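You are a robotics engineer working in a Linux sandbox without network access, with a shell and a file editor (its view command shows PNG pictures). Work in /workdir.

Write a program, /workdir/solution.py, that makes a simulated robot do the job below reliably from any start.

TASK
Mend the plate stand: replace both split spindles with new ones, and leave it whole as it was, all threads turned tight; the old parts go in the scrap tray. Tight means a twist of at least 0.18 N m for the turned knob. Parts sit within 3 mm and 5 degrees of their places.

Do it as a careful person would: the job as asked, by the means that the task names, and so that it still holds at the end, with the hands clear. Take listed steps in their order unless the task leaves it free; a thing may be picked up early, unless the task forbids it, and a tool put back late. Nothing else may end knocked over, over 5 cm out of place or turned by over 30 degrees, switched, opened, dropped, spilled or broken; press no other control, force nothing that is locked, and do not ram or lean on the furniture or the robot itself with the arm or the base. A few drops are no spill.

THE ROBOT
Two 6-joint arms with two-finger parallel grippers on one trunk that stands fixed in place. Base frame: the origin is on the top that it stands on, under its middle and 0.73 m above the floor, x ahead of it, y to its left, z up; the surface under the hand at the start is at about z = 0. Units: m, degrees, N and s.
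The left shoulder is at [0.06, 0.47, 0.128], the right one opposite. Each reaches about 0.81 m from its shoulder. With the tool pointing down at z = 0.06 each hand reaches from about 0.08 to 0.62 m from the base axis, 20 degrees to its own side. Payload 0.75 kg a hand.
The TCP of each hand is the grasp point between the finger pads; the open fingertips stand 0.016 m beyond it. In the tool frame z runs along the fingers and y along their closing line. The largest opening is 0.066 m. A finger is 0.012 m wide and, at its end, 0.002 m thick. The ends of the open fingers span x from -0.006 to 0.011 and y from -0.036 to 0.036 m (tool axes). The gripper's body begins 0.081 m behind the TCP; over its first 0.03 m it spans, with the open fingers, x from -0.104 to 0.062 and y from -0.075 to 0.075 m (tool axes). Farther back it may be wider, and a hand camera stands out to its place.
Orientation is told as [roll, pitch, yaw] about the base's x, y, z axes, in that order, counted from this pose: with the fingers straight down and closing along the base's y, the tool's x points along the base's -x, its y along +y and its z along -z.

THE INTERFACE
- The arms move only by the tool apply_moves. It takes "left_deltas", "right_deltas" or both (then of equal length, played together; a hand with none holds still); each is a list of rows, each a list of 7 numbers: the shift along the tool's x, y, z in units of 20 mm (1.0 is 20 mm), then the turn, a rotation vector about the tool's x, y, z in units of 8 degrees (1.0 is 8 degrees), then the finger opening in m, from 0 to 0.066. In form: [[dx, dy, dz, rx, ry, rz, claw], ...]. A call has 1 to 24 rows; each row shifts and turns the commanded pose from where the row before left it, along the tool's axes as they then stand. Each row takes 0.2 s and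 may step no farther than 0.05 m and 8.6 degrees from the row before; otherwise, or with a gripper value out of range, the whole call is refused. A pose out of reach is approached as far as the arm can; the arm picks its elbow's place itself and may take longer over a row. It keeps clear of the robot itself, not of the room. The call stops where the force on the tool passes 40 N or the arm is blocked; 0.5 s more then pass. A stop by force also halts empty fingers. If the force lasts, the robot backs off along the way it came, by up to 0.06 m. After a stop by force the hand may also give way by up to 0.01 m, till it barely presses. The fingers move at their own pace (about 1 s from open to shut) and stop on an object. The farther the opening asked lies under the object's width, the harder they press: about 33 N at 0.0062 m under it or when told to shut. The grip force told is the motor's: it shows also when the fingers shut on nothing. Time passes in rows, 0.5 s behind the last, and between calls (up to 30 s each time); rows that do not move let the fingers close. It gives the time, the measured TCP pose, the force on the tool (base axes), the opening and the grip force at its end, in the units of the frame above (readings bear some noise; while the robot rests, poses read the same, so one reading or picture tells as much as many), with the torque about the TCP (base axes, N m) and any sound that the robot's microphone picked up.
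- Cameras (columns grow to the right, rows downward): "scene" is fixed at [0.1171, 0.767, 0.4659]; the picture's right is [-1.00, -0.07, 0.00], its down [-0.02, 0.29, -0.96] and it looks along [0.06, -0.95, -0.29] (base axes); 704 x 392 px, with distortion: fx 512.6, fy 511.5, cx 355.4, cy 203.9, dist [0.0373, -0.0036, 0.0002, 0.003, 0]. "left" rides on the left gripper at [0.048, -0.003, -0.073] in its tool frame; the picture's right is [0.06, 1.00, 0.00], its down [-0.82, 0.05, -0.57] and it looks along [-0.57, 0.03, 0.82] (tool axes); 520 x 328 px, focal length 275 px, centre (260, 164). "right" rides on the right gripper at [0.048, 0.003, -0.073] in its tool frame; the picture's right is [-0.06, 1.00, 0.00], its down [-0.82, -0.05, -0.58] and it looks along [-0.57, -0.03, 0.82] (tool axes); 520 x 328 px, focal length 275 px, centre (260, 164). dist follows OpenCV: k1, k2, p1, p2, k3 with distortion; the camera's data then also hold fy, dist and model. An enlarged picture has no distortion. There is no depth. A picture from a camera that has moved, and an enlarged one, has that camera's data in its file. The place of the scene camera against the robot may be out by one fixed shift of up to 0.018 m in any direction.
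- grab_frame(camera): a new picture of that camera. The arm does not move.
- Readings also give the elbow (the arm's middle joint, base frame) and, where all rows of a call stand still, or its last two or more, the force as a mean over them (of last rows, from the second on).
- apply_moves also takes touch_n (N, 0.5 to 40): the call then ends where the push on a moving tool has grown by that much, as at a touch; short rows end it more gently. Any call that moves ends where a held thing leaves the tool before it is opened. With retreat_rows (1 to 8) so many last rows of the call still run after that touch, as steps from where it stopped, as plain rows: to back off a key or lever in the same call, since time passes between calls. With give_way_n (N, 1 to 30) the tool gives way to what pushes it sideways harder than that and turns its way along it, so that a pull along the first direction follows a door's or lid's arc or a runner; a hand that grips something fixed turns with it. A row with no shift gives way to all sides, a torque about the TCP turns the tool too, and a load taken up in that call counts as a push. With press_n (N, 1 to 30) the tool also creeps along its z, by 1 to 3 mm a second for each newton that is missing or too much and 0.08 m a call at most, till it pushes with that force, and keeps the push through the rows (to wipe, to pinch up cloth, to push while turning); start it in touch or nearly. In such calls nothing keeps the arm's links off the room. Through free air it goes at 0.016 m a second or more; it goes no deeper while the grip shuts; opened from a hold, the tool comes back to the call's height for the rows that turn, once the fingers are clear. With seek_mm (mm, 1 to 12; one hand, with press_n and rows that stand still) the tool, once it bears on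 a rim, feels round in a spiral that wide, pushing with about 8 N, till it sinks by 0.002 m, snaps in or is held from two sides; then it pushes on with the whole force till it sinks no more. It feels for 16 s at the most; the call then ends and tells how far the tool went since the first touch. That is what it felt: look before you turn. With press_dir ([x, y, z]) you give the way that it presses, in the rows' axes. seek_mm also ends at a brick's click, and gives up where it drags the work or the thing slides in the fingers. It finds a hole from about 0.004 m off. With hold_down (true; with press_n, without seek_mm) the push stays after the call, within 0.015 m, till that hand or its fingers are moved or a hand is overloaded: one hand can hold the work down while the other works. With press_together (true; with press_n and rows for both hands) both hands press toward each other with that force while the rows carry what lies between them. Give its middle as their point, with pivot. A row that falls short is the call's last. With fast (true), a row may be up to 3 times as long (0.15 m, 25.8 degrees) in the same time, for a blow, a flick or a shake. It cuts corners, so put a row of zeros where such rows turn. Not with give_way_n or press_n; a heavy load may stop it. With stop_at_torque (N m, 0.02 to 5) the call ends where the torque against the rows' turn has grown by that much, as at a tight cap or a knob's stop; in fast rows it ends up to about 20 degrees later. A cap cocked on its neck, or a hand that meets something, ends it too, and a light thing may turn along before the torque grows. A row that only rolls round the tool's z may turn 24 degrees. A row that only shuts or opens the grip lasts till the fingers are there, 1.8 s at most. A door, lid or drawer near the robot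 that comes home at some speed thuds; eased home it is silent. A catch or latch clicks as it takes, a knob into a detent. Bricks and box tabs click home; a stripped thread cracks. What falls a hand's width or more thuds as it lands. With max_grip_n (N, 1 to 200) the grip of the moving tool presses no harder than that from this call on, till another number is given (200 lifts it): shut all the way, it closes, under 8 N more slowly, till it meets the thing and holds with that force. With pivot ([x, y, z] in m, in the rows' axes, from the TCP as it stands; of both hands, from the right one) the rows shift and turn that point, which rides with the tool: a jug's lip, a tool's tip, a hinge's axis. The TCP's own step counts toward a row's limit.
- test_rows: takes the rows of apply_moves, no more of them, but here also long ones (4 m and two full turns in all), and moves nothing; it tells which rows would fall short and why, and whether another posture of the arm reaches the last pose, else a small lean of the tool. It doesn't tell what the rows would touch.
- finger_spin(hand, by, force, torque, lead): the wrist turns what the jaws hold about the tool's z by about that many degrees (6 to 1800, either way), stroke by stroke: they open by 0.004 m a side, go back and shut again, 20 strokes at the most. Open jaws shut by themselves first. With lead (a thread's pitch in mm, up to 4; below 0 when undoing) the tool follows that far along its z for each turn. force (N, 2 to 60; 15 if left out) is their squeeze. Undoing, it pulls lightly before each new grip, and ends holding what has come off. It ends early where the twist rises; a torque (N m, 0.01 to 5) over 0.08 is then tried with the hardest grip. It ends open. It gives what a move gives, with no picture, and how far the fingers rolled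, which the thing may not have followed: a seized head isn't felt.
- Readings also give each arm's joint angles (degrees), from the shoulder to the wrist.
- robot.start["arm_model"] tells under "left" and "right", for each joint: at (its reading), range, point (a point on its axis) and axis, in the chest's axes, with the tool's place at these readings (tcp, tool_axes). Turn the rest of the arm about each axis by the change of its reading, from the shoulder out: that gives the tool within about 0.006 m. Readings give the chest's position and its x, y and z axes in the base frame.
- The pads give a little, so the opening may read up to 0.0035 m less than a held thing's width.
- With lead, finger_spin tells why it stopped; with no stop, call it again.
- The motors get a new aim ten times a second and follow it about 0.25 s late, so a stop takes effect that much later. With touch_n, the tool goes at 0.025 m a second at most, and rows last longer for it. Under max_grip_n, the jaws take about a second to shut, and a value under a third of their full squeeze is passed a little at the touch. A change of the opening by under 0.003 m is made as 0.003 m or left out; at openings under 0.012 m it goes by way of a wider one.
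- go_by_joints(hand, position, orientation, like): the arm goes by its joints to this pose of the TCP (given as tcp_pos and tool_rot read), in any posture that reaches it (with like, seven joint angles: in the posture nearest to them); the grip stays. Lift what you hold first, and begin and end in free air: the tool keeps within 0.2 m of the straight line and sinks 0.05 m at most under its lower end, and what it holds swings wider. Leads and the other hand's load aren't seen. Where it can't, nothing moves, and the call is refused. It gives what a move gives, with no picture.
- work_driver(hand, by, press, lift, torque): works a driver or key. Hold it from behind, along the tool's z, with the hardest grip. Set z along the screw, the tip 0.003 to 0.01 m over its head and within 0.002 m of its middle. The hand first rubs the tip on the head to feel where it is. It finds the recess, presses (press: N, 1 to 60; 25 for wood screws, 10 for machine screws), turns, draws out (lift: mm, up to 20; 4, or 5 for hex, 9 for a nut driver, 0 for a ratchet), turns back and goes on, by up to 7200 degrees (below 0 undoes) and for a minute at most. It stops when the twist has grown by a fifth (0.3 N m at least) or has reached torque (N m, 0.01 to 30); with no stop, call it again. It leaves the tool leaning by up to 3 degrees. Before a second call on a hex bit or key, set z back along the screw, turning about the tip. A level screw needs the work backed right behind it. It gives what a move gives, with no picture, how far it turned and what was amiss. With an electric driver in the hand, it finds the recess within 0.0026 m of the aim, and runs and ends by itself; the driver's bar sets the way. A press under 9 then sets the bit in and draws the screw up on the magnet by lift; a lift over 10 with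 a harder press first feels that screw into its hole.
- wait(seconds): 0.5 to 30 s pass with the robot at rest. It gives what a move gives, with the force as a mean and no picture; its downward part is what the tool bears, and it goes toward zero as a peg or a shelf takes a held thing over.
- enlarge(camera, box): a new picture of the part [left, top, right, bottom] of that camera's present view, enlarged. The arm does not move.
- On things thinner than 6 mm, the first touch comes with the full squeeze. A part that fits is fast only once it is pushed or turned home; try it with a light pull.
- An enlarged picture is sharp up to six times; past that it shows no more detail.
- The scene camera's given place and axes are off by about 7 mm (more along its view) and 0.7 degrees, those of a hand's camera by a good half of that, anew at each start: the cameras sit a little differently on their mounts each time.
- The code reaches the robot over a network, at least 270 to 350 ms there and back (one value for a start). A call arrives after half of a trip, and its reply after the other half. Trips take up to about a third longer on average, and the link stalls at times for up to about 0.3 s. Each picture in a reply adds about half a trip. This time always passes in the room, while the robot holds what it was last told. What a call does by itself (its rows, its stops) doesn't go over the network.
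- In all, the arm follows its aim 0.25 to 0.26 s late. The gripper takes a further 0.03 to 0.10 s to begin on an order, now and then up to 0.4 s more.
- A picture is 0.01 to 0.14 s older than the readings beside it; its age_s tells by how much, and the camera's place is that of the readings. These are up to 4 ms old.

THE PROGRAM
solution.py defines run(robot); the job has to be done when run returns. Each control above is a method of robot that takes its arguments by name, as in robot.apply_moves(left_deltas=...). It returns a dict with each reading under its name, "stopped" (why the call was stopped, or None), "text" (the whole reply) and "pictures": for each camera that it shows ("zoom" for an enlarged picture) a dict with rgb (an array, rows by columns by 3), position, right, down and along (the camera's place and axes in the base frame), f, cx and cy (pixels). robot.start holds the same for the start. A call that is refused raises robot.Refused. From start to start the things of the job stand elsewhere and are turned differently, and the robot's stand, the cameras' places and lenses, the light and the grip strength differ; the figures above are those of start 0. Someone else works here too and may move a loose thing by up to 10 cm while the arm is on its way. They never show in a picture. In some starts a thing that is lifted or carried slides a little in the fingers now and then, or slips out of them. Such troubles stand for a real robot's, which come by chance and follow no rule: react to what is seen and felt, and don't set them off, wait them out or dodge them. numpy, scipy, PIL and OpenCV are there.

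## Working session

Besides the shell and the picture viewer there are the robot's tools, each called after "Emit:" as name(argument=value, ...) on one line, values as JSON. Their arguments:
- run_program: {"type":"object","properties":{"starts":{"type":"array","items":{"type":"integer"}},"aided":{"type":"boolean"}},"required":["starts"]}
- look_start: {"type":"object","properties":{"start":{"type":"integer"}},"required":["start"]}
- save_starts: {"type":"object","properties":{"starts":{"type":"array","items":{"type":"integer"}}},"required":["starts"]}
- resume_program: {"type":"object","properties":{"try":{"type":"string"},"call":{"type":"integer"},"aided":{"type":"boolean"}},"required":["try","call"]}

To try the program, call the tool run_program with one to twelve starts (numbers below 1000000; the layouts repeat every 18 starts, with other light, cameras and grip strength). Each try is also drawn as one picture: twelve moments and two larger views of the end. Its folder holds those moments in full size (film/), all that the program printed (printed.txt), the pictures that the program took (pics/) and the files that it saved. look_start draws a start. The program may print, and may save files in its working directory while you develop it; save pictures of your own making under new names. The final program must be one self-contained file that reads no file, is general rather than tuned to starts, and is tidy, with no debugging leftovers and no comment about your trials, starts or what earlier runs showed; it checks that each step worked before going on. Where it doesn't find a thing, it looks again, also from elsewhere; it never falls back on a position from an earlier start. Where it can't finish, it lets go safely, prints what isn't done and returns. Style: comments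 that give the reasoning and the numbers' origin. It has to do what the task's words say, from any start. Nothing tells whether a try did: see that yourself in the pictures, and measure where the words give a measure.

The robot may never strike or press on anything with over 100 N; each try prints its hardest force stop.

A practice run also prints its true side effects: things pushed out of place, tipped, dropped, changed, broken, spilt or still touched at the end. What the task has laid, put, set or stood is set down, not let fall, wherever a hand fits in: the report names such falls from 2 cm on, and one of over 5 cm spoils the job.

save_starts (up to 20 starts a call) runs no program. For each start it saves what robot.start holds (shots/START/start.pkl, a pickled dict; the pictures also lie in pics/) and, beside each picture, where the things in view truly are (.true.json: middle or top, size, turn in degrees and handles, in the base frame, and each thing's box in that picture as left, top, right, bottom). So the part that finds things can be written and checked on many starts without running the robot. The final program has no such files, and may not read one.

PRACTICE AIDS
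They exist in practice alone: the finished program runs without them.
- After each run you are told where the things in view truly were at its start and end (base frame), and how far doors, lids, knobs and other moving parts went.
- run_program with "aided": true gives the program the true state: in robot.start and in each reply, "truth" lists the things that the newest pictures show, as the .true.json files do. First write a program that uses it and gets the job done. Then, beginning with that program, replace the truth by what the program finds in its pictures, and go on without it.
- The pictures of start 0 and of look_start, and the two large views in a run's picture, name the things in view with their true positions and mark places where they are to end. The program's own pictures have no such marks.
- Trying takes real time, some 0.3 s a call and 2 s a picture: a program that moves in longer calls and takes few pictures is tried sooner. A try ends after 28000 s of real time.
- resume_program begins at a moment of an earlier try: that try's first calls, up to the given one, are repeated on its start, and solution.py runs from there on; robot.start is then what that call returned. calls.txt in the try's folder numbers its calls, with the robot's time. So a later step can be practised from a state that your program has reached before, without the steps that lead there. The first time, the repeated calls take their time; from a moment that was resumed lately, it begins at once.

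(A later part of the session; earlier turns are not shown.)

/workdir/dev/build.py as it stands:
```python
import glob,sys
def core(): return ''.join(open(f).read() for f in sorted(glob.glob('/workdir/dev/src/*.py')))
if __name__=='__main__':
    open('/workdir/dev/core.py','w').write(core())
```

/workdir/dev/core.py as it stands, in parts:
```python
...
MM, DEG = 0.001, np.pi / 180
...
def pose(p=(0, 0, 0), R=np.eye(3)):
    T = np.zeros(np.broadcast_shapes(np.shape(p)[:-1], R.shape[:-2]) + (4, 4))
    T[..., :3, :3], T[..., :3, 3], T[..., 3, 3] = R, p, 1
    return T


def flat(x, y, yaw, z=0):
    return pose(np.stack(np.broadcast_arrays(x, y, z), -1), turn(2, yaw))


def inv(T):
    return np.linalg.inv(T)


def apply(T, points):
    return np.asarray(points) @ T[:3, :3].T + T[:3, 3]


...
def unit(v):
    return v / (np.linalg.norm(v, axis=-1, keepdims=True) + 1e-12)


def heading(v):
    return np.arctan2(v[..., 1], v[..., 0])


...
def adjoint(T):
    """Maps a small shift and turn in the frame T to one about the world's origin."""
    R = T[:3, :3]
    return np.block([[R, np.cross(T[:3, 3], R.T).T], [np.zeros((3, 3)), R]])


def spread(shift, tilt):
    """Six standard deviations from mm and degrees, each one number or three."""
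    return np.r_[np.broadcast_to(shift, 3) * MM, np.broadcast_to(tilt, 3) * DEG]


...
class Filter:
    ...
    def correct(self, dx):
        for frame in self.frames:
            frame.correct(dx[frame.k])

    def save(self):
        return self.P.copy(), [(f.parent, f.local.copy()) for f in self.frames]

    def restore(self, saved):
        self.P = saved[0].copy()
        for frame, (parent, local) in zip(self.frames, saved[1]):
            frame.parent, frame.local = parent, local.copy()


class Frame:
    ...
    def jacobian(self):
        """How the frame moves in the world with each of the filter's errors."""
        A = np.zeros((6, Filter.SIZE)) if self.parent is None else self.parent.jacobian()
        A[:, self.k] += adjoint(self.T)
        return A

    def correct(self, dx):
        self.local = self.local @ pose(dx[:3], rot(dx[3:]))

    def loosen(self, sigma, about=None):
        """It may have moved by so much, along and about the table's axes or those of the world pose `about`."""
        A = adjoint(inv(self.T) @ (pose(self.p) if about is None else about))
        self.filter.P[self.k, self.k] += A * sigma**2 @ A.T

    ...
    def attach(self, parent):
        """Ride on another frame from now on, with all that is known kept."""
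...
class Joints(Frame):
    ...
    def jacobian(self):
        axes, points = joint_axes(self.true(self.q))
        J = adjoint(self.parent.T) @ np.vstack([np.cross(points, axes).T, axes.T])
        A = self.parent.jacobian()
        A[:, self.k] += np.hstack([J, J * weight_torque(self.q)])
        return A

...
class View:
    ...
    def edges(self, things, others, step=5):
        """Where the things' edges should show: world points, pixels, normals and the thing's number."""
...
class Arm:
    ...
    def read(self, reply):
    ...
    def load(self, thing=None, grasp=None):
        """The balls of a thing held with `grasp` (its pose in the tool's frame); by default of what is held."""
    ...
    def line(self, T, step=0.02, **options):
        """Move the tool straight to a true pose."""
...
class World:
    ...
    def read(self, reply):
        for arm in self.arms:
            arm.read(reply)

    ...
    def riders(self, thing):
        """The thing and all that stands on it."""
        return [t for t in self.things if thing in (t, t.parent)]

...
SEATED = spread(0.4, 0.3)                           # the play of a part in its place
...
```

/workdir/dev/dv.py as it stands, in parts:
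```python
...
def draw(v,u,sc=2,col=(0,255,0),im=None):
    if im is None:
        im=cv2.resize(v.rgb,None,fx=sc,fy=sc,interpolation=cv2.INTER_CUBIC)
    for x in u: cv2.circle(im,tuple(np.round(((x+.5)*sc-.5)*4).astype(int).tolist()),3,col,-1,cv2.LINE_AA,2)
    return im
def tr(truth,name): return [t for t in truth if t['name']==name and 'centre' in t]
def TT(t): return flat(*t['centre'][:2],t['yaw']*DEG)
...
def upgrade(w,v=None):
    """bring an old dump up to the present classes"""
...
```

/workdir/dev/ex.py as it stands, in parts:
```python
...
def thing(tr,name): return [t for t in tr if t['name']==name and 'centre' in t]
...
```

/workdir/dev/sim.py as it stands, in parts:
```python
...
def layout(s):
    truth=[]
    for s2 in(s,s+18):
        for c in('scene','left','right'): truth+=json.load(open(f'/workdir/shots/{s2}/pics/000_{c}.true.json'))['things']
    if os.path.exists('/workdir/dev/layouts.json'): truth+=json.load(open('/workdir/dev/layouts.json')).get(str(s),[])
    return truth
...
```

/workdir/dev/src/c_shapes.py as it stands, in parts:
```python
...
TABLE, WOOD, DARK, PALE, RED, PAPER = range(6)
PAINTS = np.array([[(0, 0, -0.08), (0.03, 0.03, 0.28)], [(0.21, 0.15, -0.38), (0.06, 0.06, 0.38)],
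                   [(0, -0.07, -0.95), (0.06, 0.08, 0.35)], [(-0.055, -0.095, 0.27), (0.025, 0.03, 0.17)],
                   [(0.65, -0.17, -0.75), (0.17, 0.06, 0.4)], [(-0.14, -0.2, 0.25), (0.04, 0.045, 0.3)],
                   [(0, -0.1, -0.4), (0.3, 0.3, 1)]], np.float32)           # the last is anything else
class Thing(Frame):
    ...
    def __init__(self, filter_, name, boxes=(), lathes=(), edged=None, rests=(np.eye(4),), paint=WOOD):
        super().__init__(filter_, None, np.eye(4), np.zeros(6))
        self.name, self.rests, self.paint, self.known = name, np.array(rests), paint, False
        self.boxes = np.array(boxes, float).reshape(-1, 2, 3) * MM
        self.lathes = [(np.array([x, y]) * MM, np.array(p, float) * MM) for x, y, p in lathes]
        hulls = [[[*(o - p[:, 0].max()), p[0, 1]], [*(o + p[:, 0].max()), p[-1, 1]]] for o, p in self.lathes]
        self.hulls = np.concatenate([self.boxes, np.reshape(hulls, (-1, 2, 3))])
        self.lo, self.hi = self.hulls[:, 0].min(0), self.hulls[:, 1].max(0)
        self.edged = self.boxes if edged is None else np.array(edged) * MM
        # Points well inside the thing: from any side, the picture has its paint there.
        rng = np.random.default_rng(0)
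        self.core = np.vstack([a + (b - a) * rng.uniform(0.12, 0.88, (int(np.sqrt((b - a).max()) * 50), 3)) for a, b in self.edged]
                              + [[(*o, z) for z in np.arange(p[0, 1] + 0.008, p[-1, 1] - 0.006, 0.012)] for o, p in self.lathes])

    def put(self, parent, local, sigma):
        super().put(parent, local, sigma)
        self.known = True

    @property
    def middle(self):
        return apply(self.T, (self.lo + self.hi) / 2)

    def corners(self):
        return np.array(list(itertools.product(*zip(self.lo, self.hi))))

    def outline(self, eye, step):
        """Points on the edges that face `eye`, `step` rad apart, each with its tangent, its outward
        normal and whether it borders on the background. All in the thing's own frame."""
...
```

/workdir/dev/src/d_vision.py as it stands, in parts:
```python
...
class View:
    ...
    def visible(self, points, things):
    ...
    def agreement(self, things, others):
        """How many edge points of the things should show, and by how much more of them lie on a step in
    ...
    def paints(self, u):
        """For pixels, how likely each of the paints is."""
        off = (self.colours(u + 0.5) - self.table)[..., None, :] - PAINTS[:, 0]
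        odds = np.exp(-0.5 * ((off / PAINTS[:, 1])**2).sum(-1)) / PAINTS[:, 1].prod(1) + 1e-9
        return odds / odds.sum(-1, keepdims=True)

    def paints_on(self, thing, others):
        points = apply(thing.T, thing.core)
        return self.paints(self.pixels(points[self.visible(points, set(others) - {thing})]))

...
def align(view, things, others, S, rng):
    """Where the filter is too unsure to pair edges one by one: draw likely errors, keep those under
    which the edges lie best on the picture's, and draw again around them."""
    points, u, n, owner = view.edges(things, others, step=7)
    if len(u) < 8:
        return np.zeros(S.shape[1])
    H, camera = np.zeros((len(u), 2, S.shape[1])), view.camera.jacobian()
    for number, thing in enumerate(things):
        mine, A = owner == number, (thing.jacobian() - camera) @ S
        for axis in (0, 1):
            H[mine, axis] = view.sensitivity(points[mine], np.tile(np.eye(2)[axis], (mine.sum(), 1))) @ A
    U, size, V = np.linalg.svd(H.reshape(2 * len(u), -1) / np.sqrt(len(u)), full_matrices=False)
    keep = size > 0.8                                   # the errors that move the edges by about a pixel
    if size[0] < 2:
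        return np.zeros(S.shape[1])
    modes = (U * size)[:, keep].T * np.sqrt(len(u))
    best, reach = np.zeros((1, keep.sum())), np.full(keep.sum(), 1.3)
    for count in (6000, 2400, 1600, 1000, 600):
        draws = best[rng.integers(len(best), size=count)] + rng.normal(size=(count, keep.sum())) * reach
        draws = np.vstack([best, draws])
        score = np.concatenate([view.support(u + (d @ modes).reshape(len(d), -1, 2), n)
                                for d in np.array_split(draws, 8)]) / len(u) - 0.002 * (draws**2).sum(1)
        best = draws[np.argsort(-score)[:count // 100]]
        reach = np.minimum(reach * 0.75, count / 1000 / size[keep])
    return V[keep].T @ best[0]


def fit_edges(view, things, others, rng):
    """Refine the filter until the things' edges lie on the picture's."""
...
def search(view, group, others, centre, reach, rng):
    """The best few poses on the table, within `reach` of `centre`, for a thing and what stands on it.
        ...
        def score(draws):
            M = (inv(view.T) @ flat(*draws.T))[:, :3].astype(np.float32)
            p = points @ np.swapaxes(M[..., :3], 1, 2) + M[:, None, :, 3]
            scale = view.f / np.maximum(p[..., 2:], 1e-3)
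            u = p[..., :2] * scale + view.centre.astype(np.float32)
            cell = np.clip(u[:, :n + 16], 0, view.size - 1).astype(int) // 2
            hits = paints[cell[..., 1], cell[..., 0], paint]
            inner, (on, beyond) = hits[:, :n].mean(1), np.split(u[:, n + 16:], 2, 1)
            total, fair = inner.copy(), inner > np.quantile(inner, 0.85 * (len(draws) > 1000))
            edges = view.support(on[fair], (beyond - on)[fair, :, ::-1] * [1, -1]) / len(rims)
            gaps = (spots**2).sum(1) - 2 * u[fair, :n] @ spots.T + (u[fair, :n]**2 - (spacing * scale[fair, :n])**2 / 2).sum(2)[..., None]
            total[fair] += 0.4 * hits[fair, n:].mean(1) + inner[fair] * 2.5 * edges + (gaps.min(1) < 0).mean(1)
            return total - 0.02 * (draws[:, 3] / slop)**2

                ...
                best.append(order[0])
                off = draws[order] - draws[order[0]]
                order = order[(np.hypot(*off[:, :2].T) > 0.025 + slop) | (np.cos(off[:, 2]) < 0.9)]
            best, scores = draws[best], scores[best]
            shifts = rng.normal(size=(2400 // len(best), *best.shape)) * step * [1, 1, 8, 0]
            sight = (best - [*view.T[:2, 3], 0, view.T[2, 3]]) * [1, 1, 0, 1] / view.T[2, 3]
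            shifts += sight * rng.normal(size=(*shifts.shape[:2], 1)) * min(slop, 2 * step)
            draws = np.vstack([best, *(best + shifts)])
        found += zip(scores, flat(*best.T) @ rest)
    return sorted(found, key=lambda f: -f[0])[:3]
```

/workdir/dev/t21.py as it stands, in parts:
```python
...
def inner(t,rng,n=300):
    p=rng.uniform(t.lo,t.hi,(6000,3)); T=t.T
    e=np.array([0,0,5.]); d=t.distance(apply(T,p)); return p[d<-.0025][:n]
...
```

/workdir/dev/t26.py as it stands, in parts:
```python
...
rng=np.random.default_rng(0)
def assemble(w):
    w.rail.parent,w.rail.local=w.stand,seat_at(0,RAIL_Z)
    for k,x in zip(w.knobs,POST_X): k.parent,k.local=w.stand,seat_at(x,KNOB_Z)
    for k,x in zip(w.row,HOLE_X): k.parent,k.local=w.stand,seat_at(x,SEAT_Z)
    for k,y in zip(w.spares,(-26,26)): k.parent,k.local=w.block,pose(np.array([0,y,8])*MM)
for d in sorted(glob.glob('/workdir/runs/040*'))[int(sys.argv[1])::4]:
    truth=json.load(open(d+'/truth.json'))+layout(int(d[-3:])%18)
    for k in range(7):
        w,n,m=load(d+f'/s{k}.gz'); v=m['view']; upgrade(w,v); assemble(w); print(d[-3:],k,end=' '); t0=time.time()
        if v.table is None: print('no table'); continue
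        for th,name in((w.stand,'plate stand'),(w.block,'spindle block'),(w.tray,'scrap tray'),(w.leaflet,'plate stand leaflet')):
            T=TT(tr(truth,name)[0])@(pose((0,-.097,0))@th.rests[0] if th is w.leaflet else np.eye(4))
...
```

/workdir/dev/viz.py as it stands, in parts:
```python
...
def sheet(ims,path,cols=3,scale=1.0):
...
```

View /workdir/pics/a.jpg

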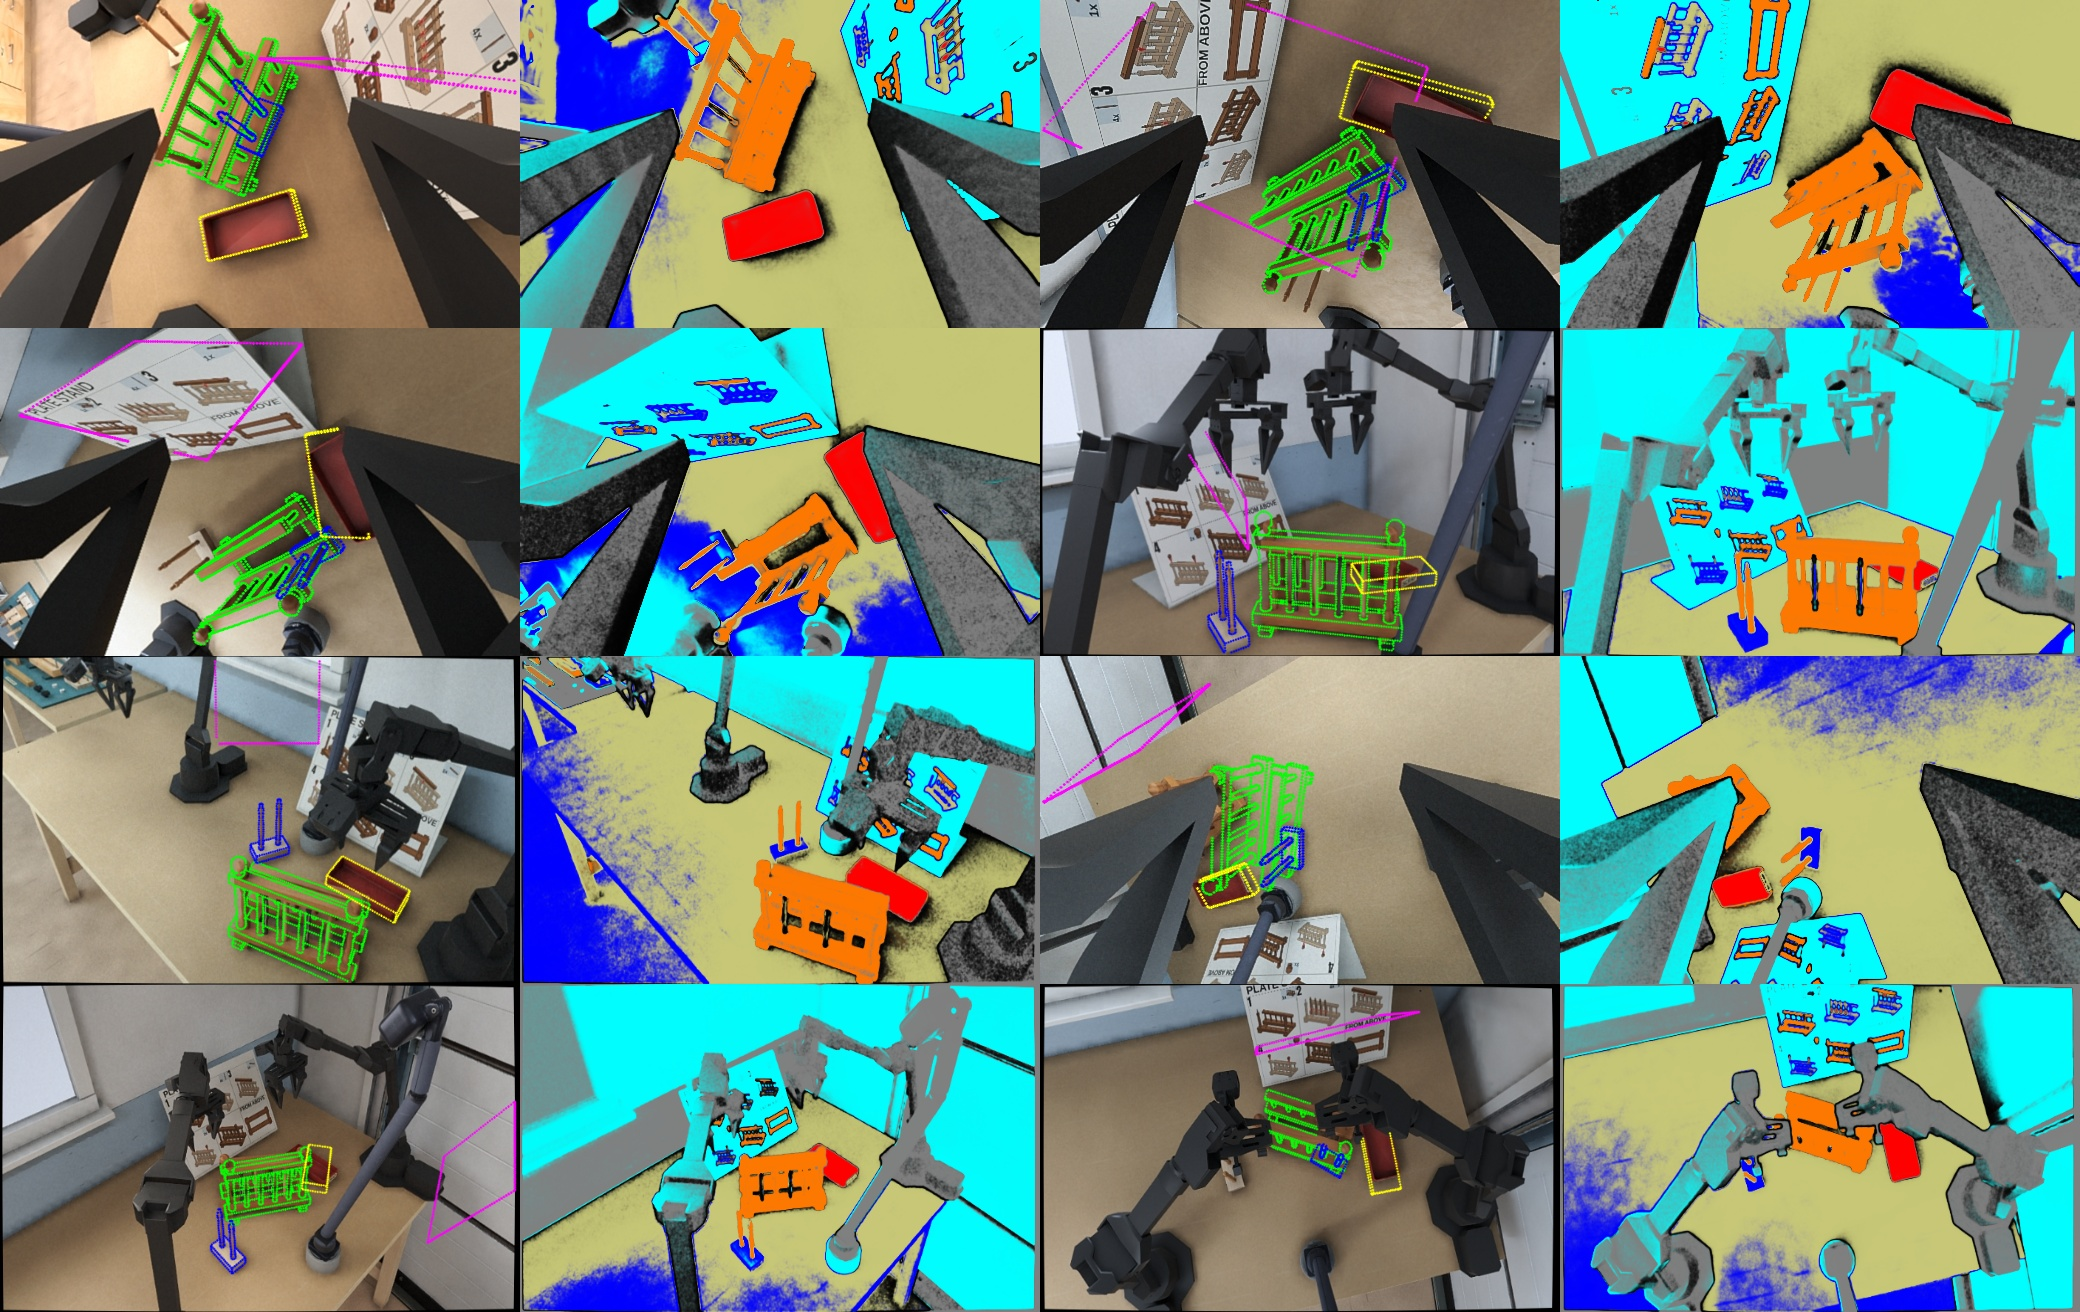

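```bash
cd /workdir/dev; export OPENBLAS_NUM_THREADS=1; python3 - <<'E'
import re
p='src/d_vision.py'; s=open(p).read()
s=s.replace('''        odds = np.exp(-0.5 * ((off / PAINTS[:, 1])**2).sum(-1)) / PAINTS[:, 1].prod(1) + 1e-9
        return odds / odds.sum(-1, keepdims=True)
''','''        odds = np.exp(-0.5 * ((off / PAINTS[:, 1])**2).sum(-1)) / PAINTS[:, 1].prod(1) + 1e-9
        odds /= odds.sum(-1, keepdims=True)
        odds[..., PAPER] += 0.7 * (odds[..., WOOD] + odds[..., PALE])       # it bears drawings of the stand
        return odds
''')
s=s.replace('''            total, fair = inner.copy(), inner > np.quantile(inner, 0.85 * (len(draws) > 1000))
''','''            if thing.paint == PAPER:                        # its face must be turned to the camera
                inner *= (unit(M[..., 3]) * M[..., 1]).sum(1) > 0.2
            total, fair = inner.copy(), inner > np.quantile(inner, 0.85 * (len(draws) > 1000))
''')
s=s.replace('''        found += zip(scores, flat(*best.T) @ rest)
    return sorted(found, key=lambda f: -f[0])[:3]''','''        found += [(s, flat(*draw) @ rest, rest) for s, draw in zip(scores, best)]
    return sorted(found, key=lambda f: -f[0])[:3]''')
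open(p,'w').write(s)
p='src/c_shapes.py'; s=open(p).read()
s=s.replace('''        self.core = np.vstack([a + (b - a) * rng.uniform(0.12, 0.88, (int(np.sqrt((b - a).max()) * 50), 3)) for a, b in self.edged]
''','''        self.core = np.vstack([a + (b - a) * rng.uniform(0.1, 0.9, (int(np.sort(b - a)[1:].prod()**0.3 * 125), 3)) for a, b in self.edged]
''')
s=s.replace('''    @property
    def middle(self):''','''    def lay(self, rest):
        """Take in that it lies on the table in that rest: its height and two tilts are known from that."""
        T, filter_ = self.T @ inv(rest), self.filter
        H = (adjoint(pose(-T[:3, 3])) @ self.jacobian())[2:5]
        gain = filter_.P @ H.T @ inv(H @ filter_.P @ H.T + 1e-9 * np.eye(3))
        filter_.correct(gain @ np.r_[-T[2, 3], np.cross(T[:3, 2], Z)[:2]])
        filter_.P = filter_.P - gain @ H @ filter_.P
        T = self.T @ inv(rest)
        self.local = flat(*T[:2, 3], heading(T[:3, 0])) @ rest

    @property
    def middle(self):''')
open(p,'w').write(s)
E
python3 build.py
cat > t29.py <<'E'
from sim import *
import sys
exec(open('t26.py').read().split('for d in')[0])
NM=(('stand','plate stand'),('leaflet','plate stand leaflet'),('tray','scrap tray'),('block','spindle block'))
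def truepose(w,truth,a,name):
    th=getattr(w,a); return TT(tr(truth,name)[0])@(pose((0,-.097,0))@th.rests[0] if th is w.leaflet else np.eye(4))
def err(th,T,w):
    sym=1 if th in(w.stand,w.leaflet) else 2
    return np.linalg.norm((th.T-T)[:2,3])*1000,abs((sym*(heading(th.T[:3,0])-heading(T[:3,0]))+np.pi)%(2*np.pi)-np.pi)/sym/DEG
if __name__=='__main__':
  for d in sorted(glob.glob('/workdir/runs/040*'))[int(sys.argv[1])::2]:
    truth=json.load(open(d+'/truth.json'))+layout(int(d[-3:])%18)
    for k in range(7):
        w,n,m=load(d+f'/s{k}.gz'); v=m['view']; upgrade(w,v); assemble(w); t0=time.time()
        for t in w.things:
            if t.parent is not None: t.put(t.parent,t.local,SEATED); t.known=False
        if v.table is None: continue
        for a,name in NM:
            th=getattr(w,a); T=truepose(w,truth,a,name); group=w.riders(th); others=w.known
            vis=v.visible(apply(T,th.core),others).mean(); before=w.filter.save(); res=[]
            for s,F,rest in search(v,group,others,(.2,0),.5,rng):
                th.put(v.camera,inv(v.camera.T)@F,spread(5,3)); th.attach(None); th.lay(rest); th.known=False
                fit_edges(v,others+group,others+group,rng); n,q=v.agreement(group,others)
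                pp=np.concatenate([v.paints_on(t,others)[:,t.paint] for t in group]); tot=sum(len(t.core) for t in group)
                e=err(th,T,w); res.append((q,w.filter.save(),n,e))
                print(json.dumps([d[-3:],k,a,round(vis,2),round(float(s),2),n,round(float(q),2),round(float(pp.mean()),2) if len(pp) else 0,round(len(pp)/tot,2),round(e[0]),round(e[1])]),flush=True)
                w.filter.restore(before)
            q,st,n,e=max(res,key=lambda r:r[0])
            if q>.4 and e[0]<45 and e[1]<10:
                w.filter.restore(st)
                for t in group: t.known=True
E
(python3 t29.py 0 > /tmp/a0.txt 2>&1 & python3 t29.py 1 > /tmp/a1.txt 2>&1; wait); tail -n 3 /tmp/a0.txt; wc -l /tmp/a?.txt
```

```text
["111", 6, "block", 0.96, 2.09, 101, 0.63, 0.81, 1.0, 23, 3]
["111", 6, "block", 0.96, 2.02, 101, 0.63, 0.73, 1.0, 22, 3]
["111", 6, "block", 0.96, 1.82, 106, 0.4, 0.81, 1.0, 21, 23]
  504 /tmp/a0.txt
  504 /tmp/a1.txt
 1008 total
```

```bash
cd /workdir/dev; export OPENBLAS_NUM_THREADS=1; cat > t30.py <<'E'
import json,numpy as np,itertools
R=[json.loads(l) for f in('/tmp/a0.txt','/tmp/a1.txt') for l in open(f) if l[0]=='[']
import matplotlib; 
E
python3 -c "import matplotlib" ; cat > t30.py <<'E'
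import json,numpy as np,itertools,cv2
R=[json.loads(l) for f in('/tmp/a0.txt','/tmp/a1.txt') for l in open(f) if l[0]=='[']
ims=[]
for a in('stand','leaflet','tray','block'):
    row=[]
    for xi,xs,name in((7,1,'paint'),(4,3,'search'),(8,1,'share')):
        im=np.full((330,400,3),255,np.uint8)
        for g in range(11): cv2.line(im,(g*40,0),(g*40,330),(220,220,220)); cv2.line(im,(0,320-g*32),(400,320-g*32),(220,220,220) if g!=4 else (0,0,0))
        for r in R:
            if r[2]==a:
                ok=r[9]<45 and r[10]<10
                cv2.circle(im,(int(r[xi]/xs*399),int(320-r[6]*320)),3 if r[5]>40 else 1,(0,160,0) if ok else (0,0,255),-1)
        cv2.putText(im,a+' '+name,(5,15),0,.5,(0,0,0)); row.append(im)
    ims.append(np.vstack(row))
    G=[list(g) for _,g in itertools.groupby([r for r in R if r[2]==a],key=lambda r:r[:2])]
    for lo,hi in((.3,.6),(.6,.85),(.85,1.1)):
        g=[x for x in G if lo<=x[0][3]<hi]; print(a,lo,len(g),'found',sum(any(r[9]<45 and r[10]<10 and r[6]>.4 for r in x) for x in g),end=' | ')
    print()
cv2.imwrite('/workdir/pics/a.jpg',np.hstack(ims))
E
python3 t30.py
```

```text
stand 0.3 12 found 4 | stand 0.6 15 found 12 | stand 0.85 46 found 34 | 
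leaflet 0.3 22 found 3 | leaflet 0.6 31 found 13 | leaflet 0.85 10 found 6 | 
tray 0.3 16 found 4 | tray 0.6 15 found 9 | tray 0.85 31 found 17 | 
block 0.3 9 found 3 | block 0.6 7 found 4 | block 0.85 46 found 37 | Traceback (most recent call last):
  File "<string>", line 1, in <module>
    import matplotlib
ModuleNotFoundError: No module named 'matplotlib'
```

View /workdir/pics/a.jpg

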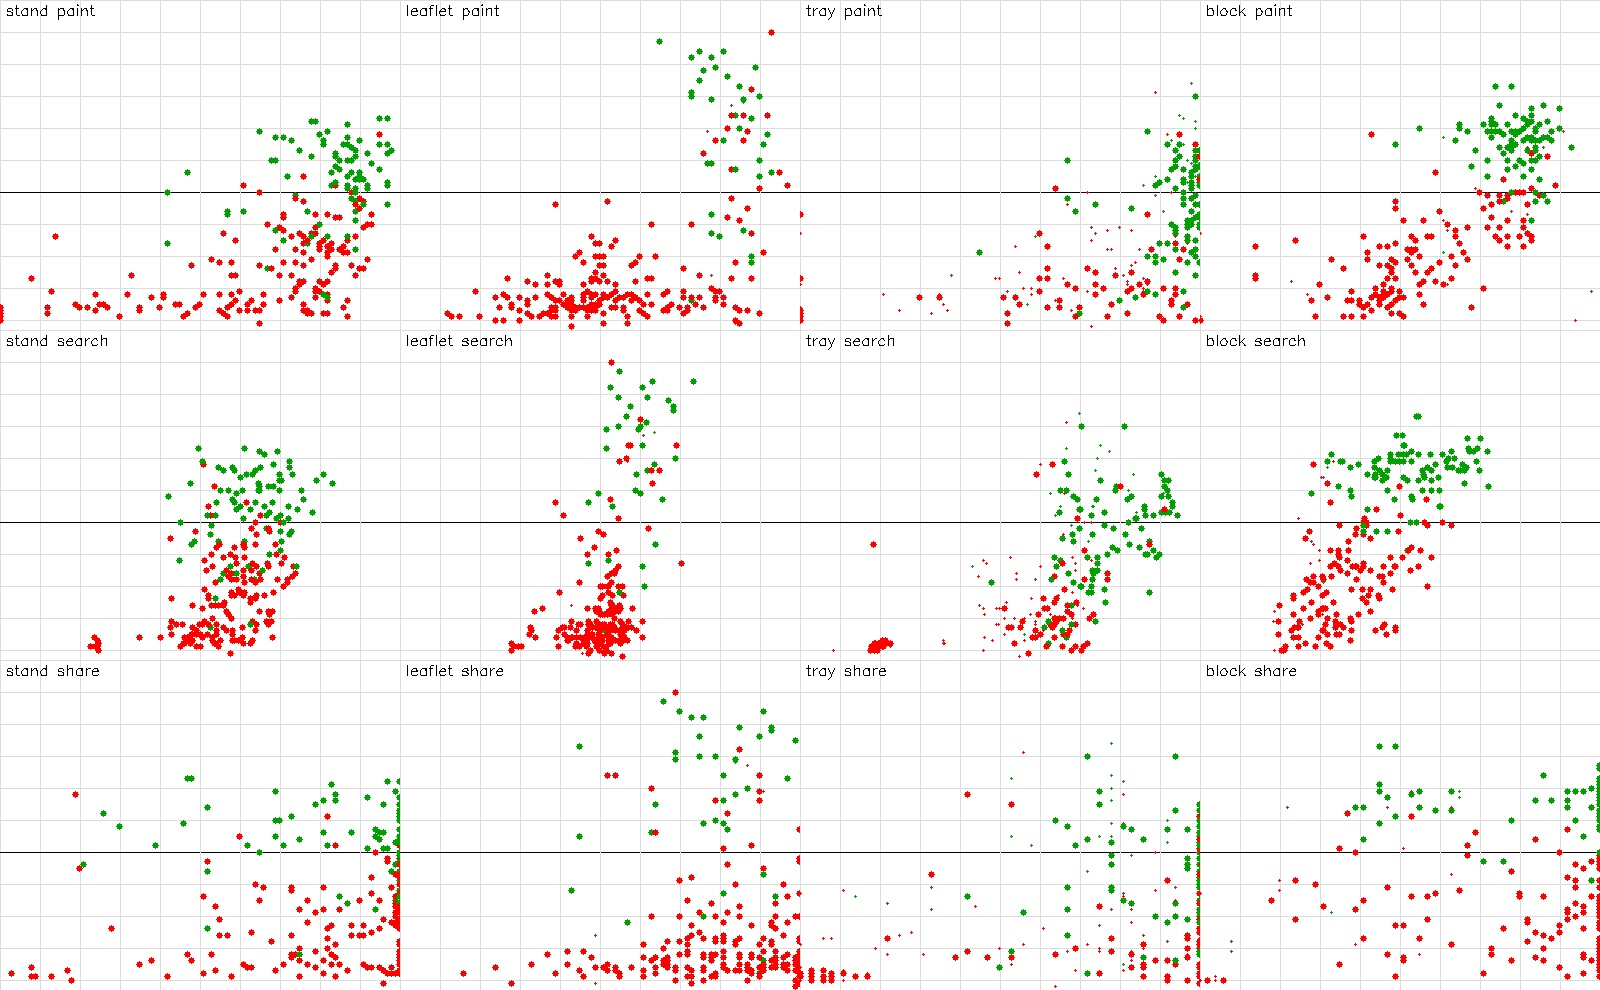

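```bash
cd /workdir/dev; export OPENBLAS_NUM_THREADS=1; cat > t31.py <<'E'
from sim import *
import sys
ims=[]; rng=np.random.default_rng(0)
for d in sorted(glob.glob('/workdir/runs/040*'))[:12:2]:
    c=[]
    for f in sorted(glob.glob(d+'/v*.gz'))[::6]:
        w,n,m=load(f); v=m['view']; upgrade(w,v); v.T=v.camera.T
        P=apply(w.tray.T,w.tray.core); vis=v.visible(P,[t for t in w.known if t not in(w.tray,w.leaflet)]).mean()
        if vis>.8: c.append((np.linalg.norm(w.tray.p-v.T[:3,3]),f))
    for _,f in (sorted(c)[0],sorted(c)[len(c)//2]):
        w,n,m=load(f); v=m['view']; upgrade(w,v); th=[t for t in w.known if t is not w.leaflet]
        fit_edges(v,th,th,rng); u=v.edges([w.tray],th)[1]; q=v.agreement([w.tray],th)
        im=draw(v,u,4); lo=np.maximum(0,(u.min(0)-15)*4).astype(int); hi=((u.max(0)+15)*4).astype(int); im=im[lo[1]:hi[1],lo[0]:hi[0]]
        s=440/max(im.shape[:2]); im=cv2.resize(im,None,fx=s,fy=s,interpolation=cv2.INTER_AREA); im=np.clip(im*1.4,0,255).astype(np.uint8); cv2.putText(im,'%d %.2f'%q,(5,20),0,.7,(255,255,255),2); ims.append(im)
sheet(ims,'/workdir/pics/a.jpg',cols=4)
E
python3 t31.py
```

```text
Traceback (most recent call last):
  File "/workdir/dev/t31.py", line 10, in <module>
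    for _,f in (sorted(c)[0],sorted(c)[len(c)//2]):
                ~~~~~~~~~^^^
IndexError: list index out of range
```

View /workdir/pics/a.jpg

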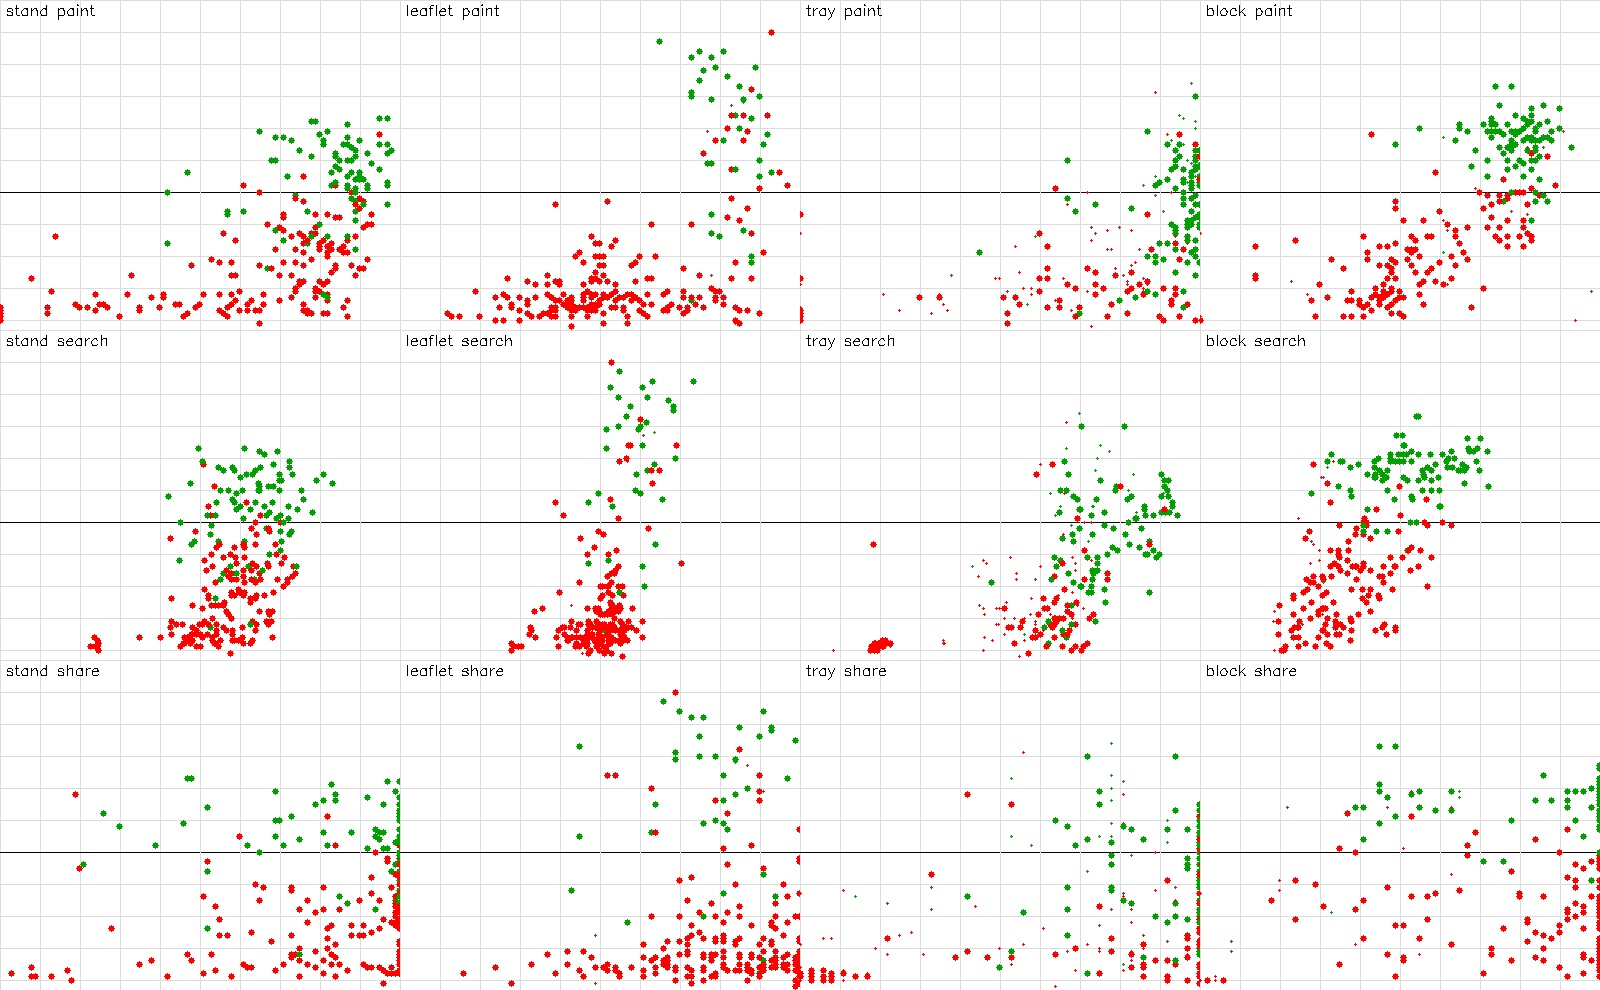

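```bash
cd /workdir/dev; export OPENBLAS_NUM_THREADS=1; sed -i 's/    for _,f in (sorted(c)\[0\],sorted(c)\[len(c)\/\/2\]):/    for _,f in (sorted(c)[0],sorted(c)[len(c)\/\/2]) if c else ():/; s/\[::6\]/[::4]/' t31.py; python3 t31.py
```

```text
(no output)
```

View /workdir/pics/a.jpg

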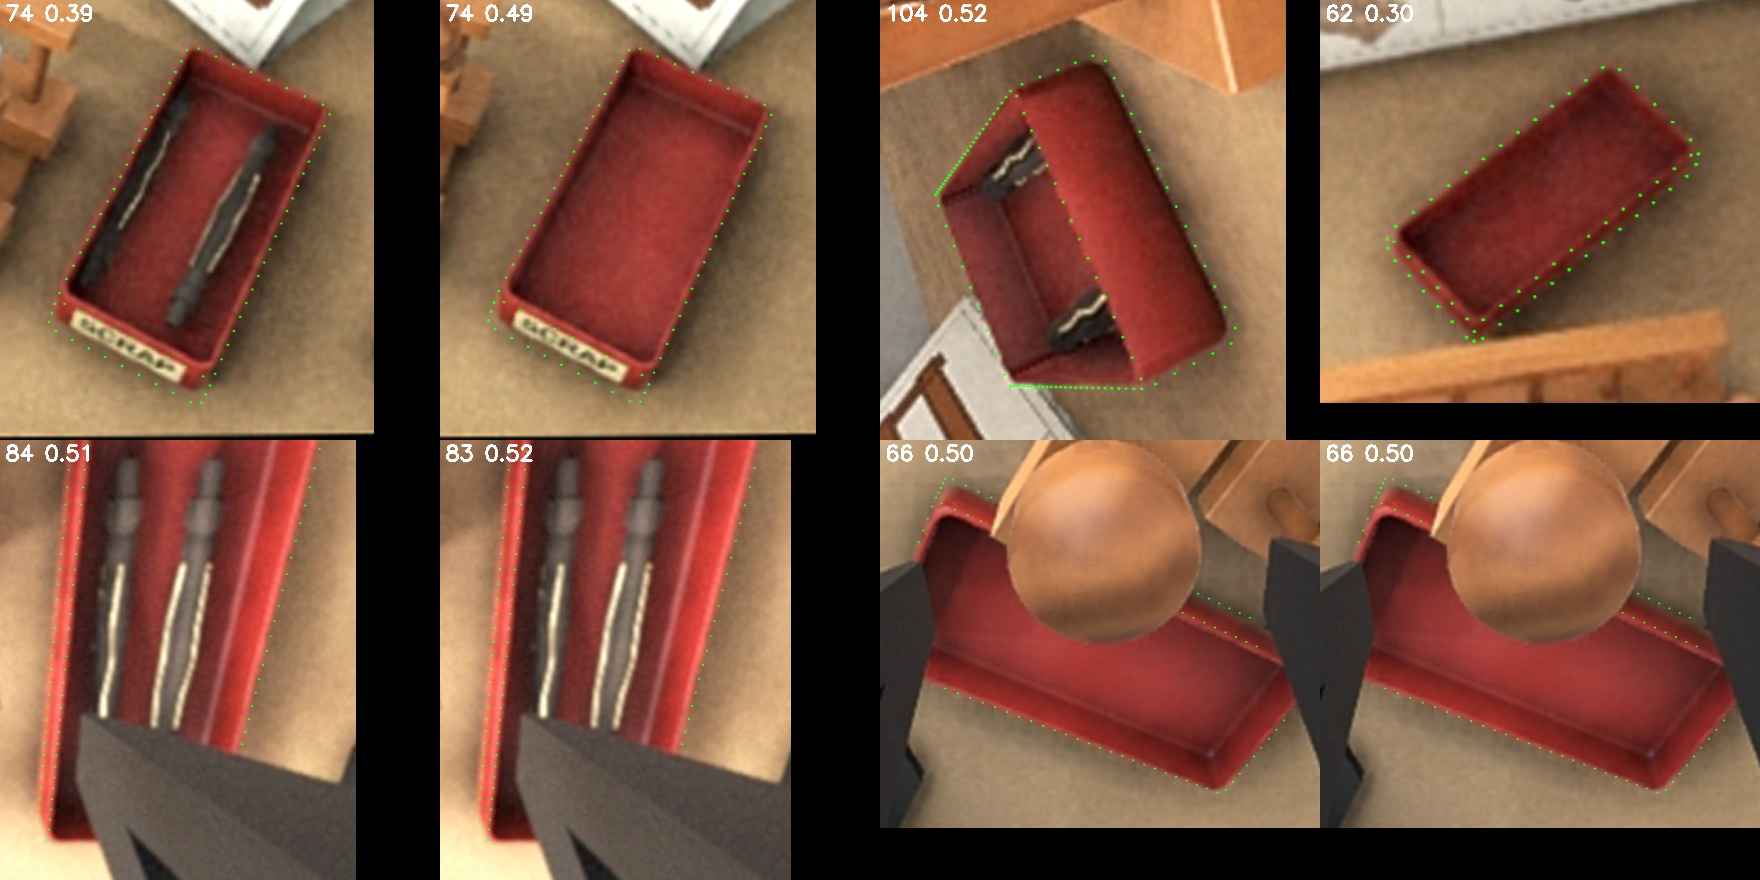

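```bash
cd /workdir/dev; export OPENBLAS_NUM_THREADS=1; cat > t32.py <<'E'
from sim import *
import sys
rng=np.random.default_rng(0); name=sys.argv[1]; S=[]
for d in sorted(glob.glob('/workdir/runs/040*')):
    c=[]
    for f in sorted(glob.glob(d+'/v*.gz'))[::7]:
        w,n,m=load(f); v=m['view']; upgrade(w,v); v.T=v.camera.T; t=getattr(w,name)
        P=apply(t.T,t.core); vis=v.visible(P,[x for x in w.known if x not in(t,w.leaflet)]).mean()
        if vis>(.75 if name!='leaflet' else .5): c.append(f)
    for f in c[::max(1,len(c)//2)][:2]:
        w,n,m=load(f); v=m['view']; upgrade(w,v); t=getattr(w,name); th=[x for x in w.known if x not in (w.leaflet,t)]
        fit_edges(v,th,th,rng); t.loosen(spread(2,1)*ON_TABLE); S.append((w,v,t,th,w.filter.save()))
print(len(S))
core.align=lambda view,things,others,S,rng:np.zeros(S.shape[1])
def ev(box):
    q=[]
    for w,v,t,th,st in S:
        w.filter.restore(st); t.edged=np.array([box])*MM; fit_edges(v,[t],th,rng); q.append(v.agreement([t],th)[1])
    return np.mean(q),np.quantile(q,.2)
if name=='tray': p=np.array([42.5,96,0,30.]); mk=lambda p:[(-p[0],-p[1],p[2]),(p[0],p[1],p[3])]
if name=='leaflet': p=np.array([210,0,302.]); mk=lambda p:[(-p[0],0,p[1]),(p[0],1,p[2])]
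best=ev(mk(p)); print(p,best)
for step in(2,2,1):
    for i in range(len(p)):
        for s in(-1,1):
            while True:
                p2=p.copy(); p2[i]+=s*step; q=ev(mk(p2))
                if q[0]>best[0]+.002: p,best=p2,q
                else: break
    print(p,best,flush=True)
E
(python3 t32.py tray > /tmp/a0.txt 2>&1 & python3 t32.py leaflet > /tmp/a1.txt 2>&1; wait); cat /tmp/a0.txt /tmp/a1.txt
```

```text
9
[42.5 96.   0.  30. ] (np.float64(0.45112339698418563), np.float64(0.3217771917003785))
[40.5 94.   0.  32. ] (np.float64(0.5736324430109556), np.float64(0.3895587317336669))
[40.5 94.   0.  32. ] (np.float64(0.5736324430109556), np.float64(0.3895587317336669))
[40.5 94.   0.  32. ] (np.float64(0.5736324430109556), np.float64(0.3895587317336669))
16
[210.   0. 302.] (np.float64(0.7012656797459436), np.float64(0.6900866109324308))
[210.   0. 302.] (np.float64(0.7012656797459436), np.float64(0.6900866109324308))
[210.   0. 302.] (np.float64(0.7012656797459436), np.float64(0.6900866109324308))
[210.   0. 302.] (np.float64(0.7012656797459436), np.float64(0.6900866109324308))
```

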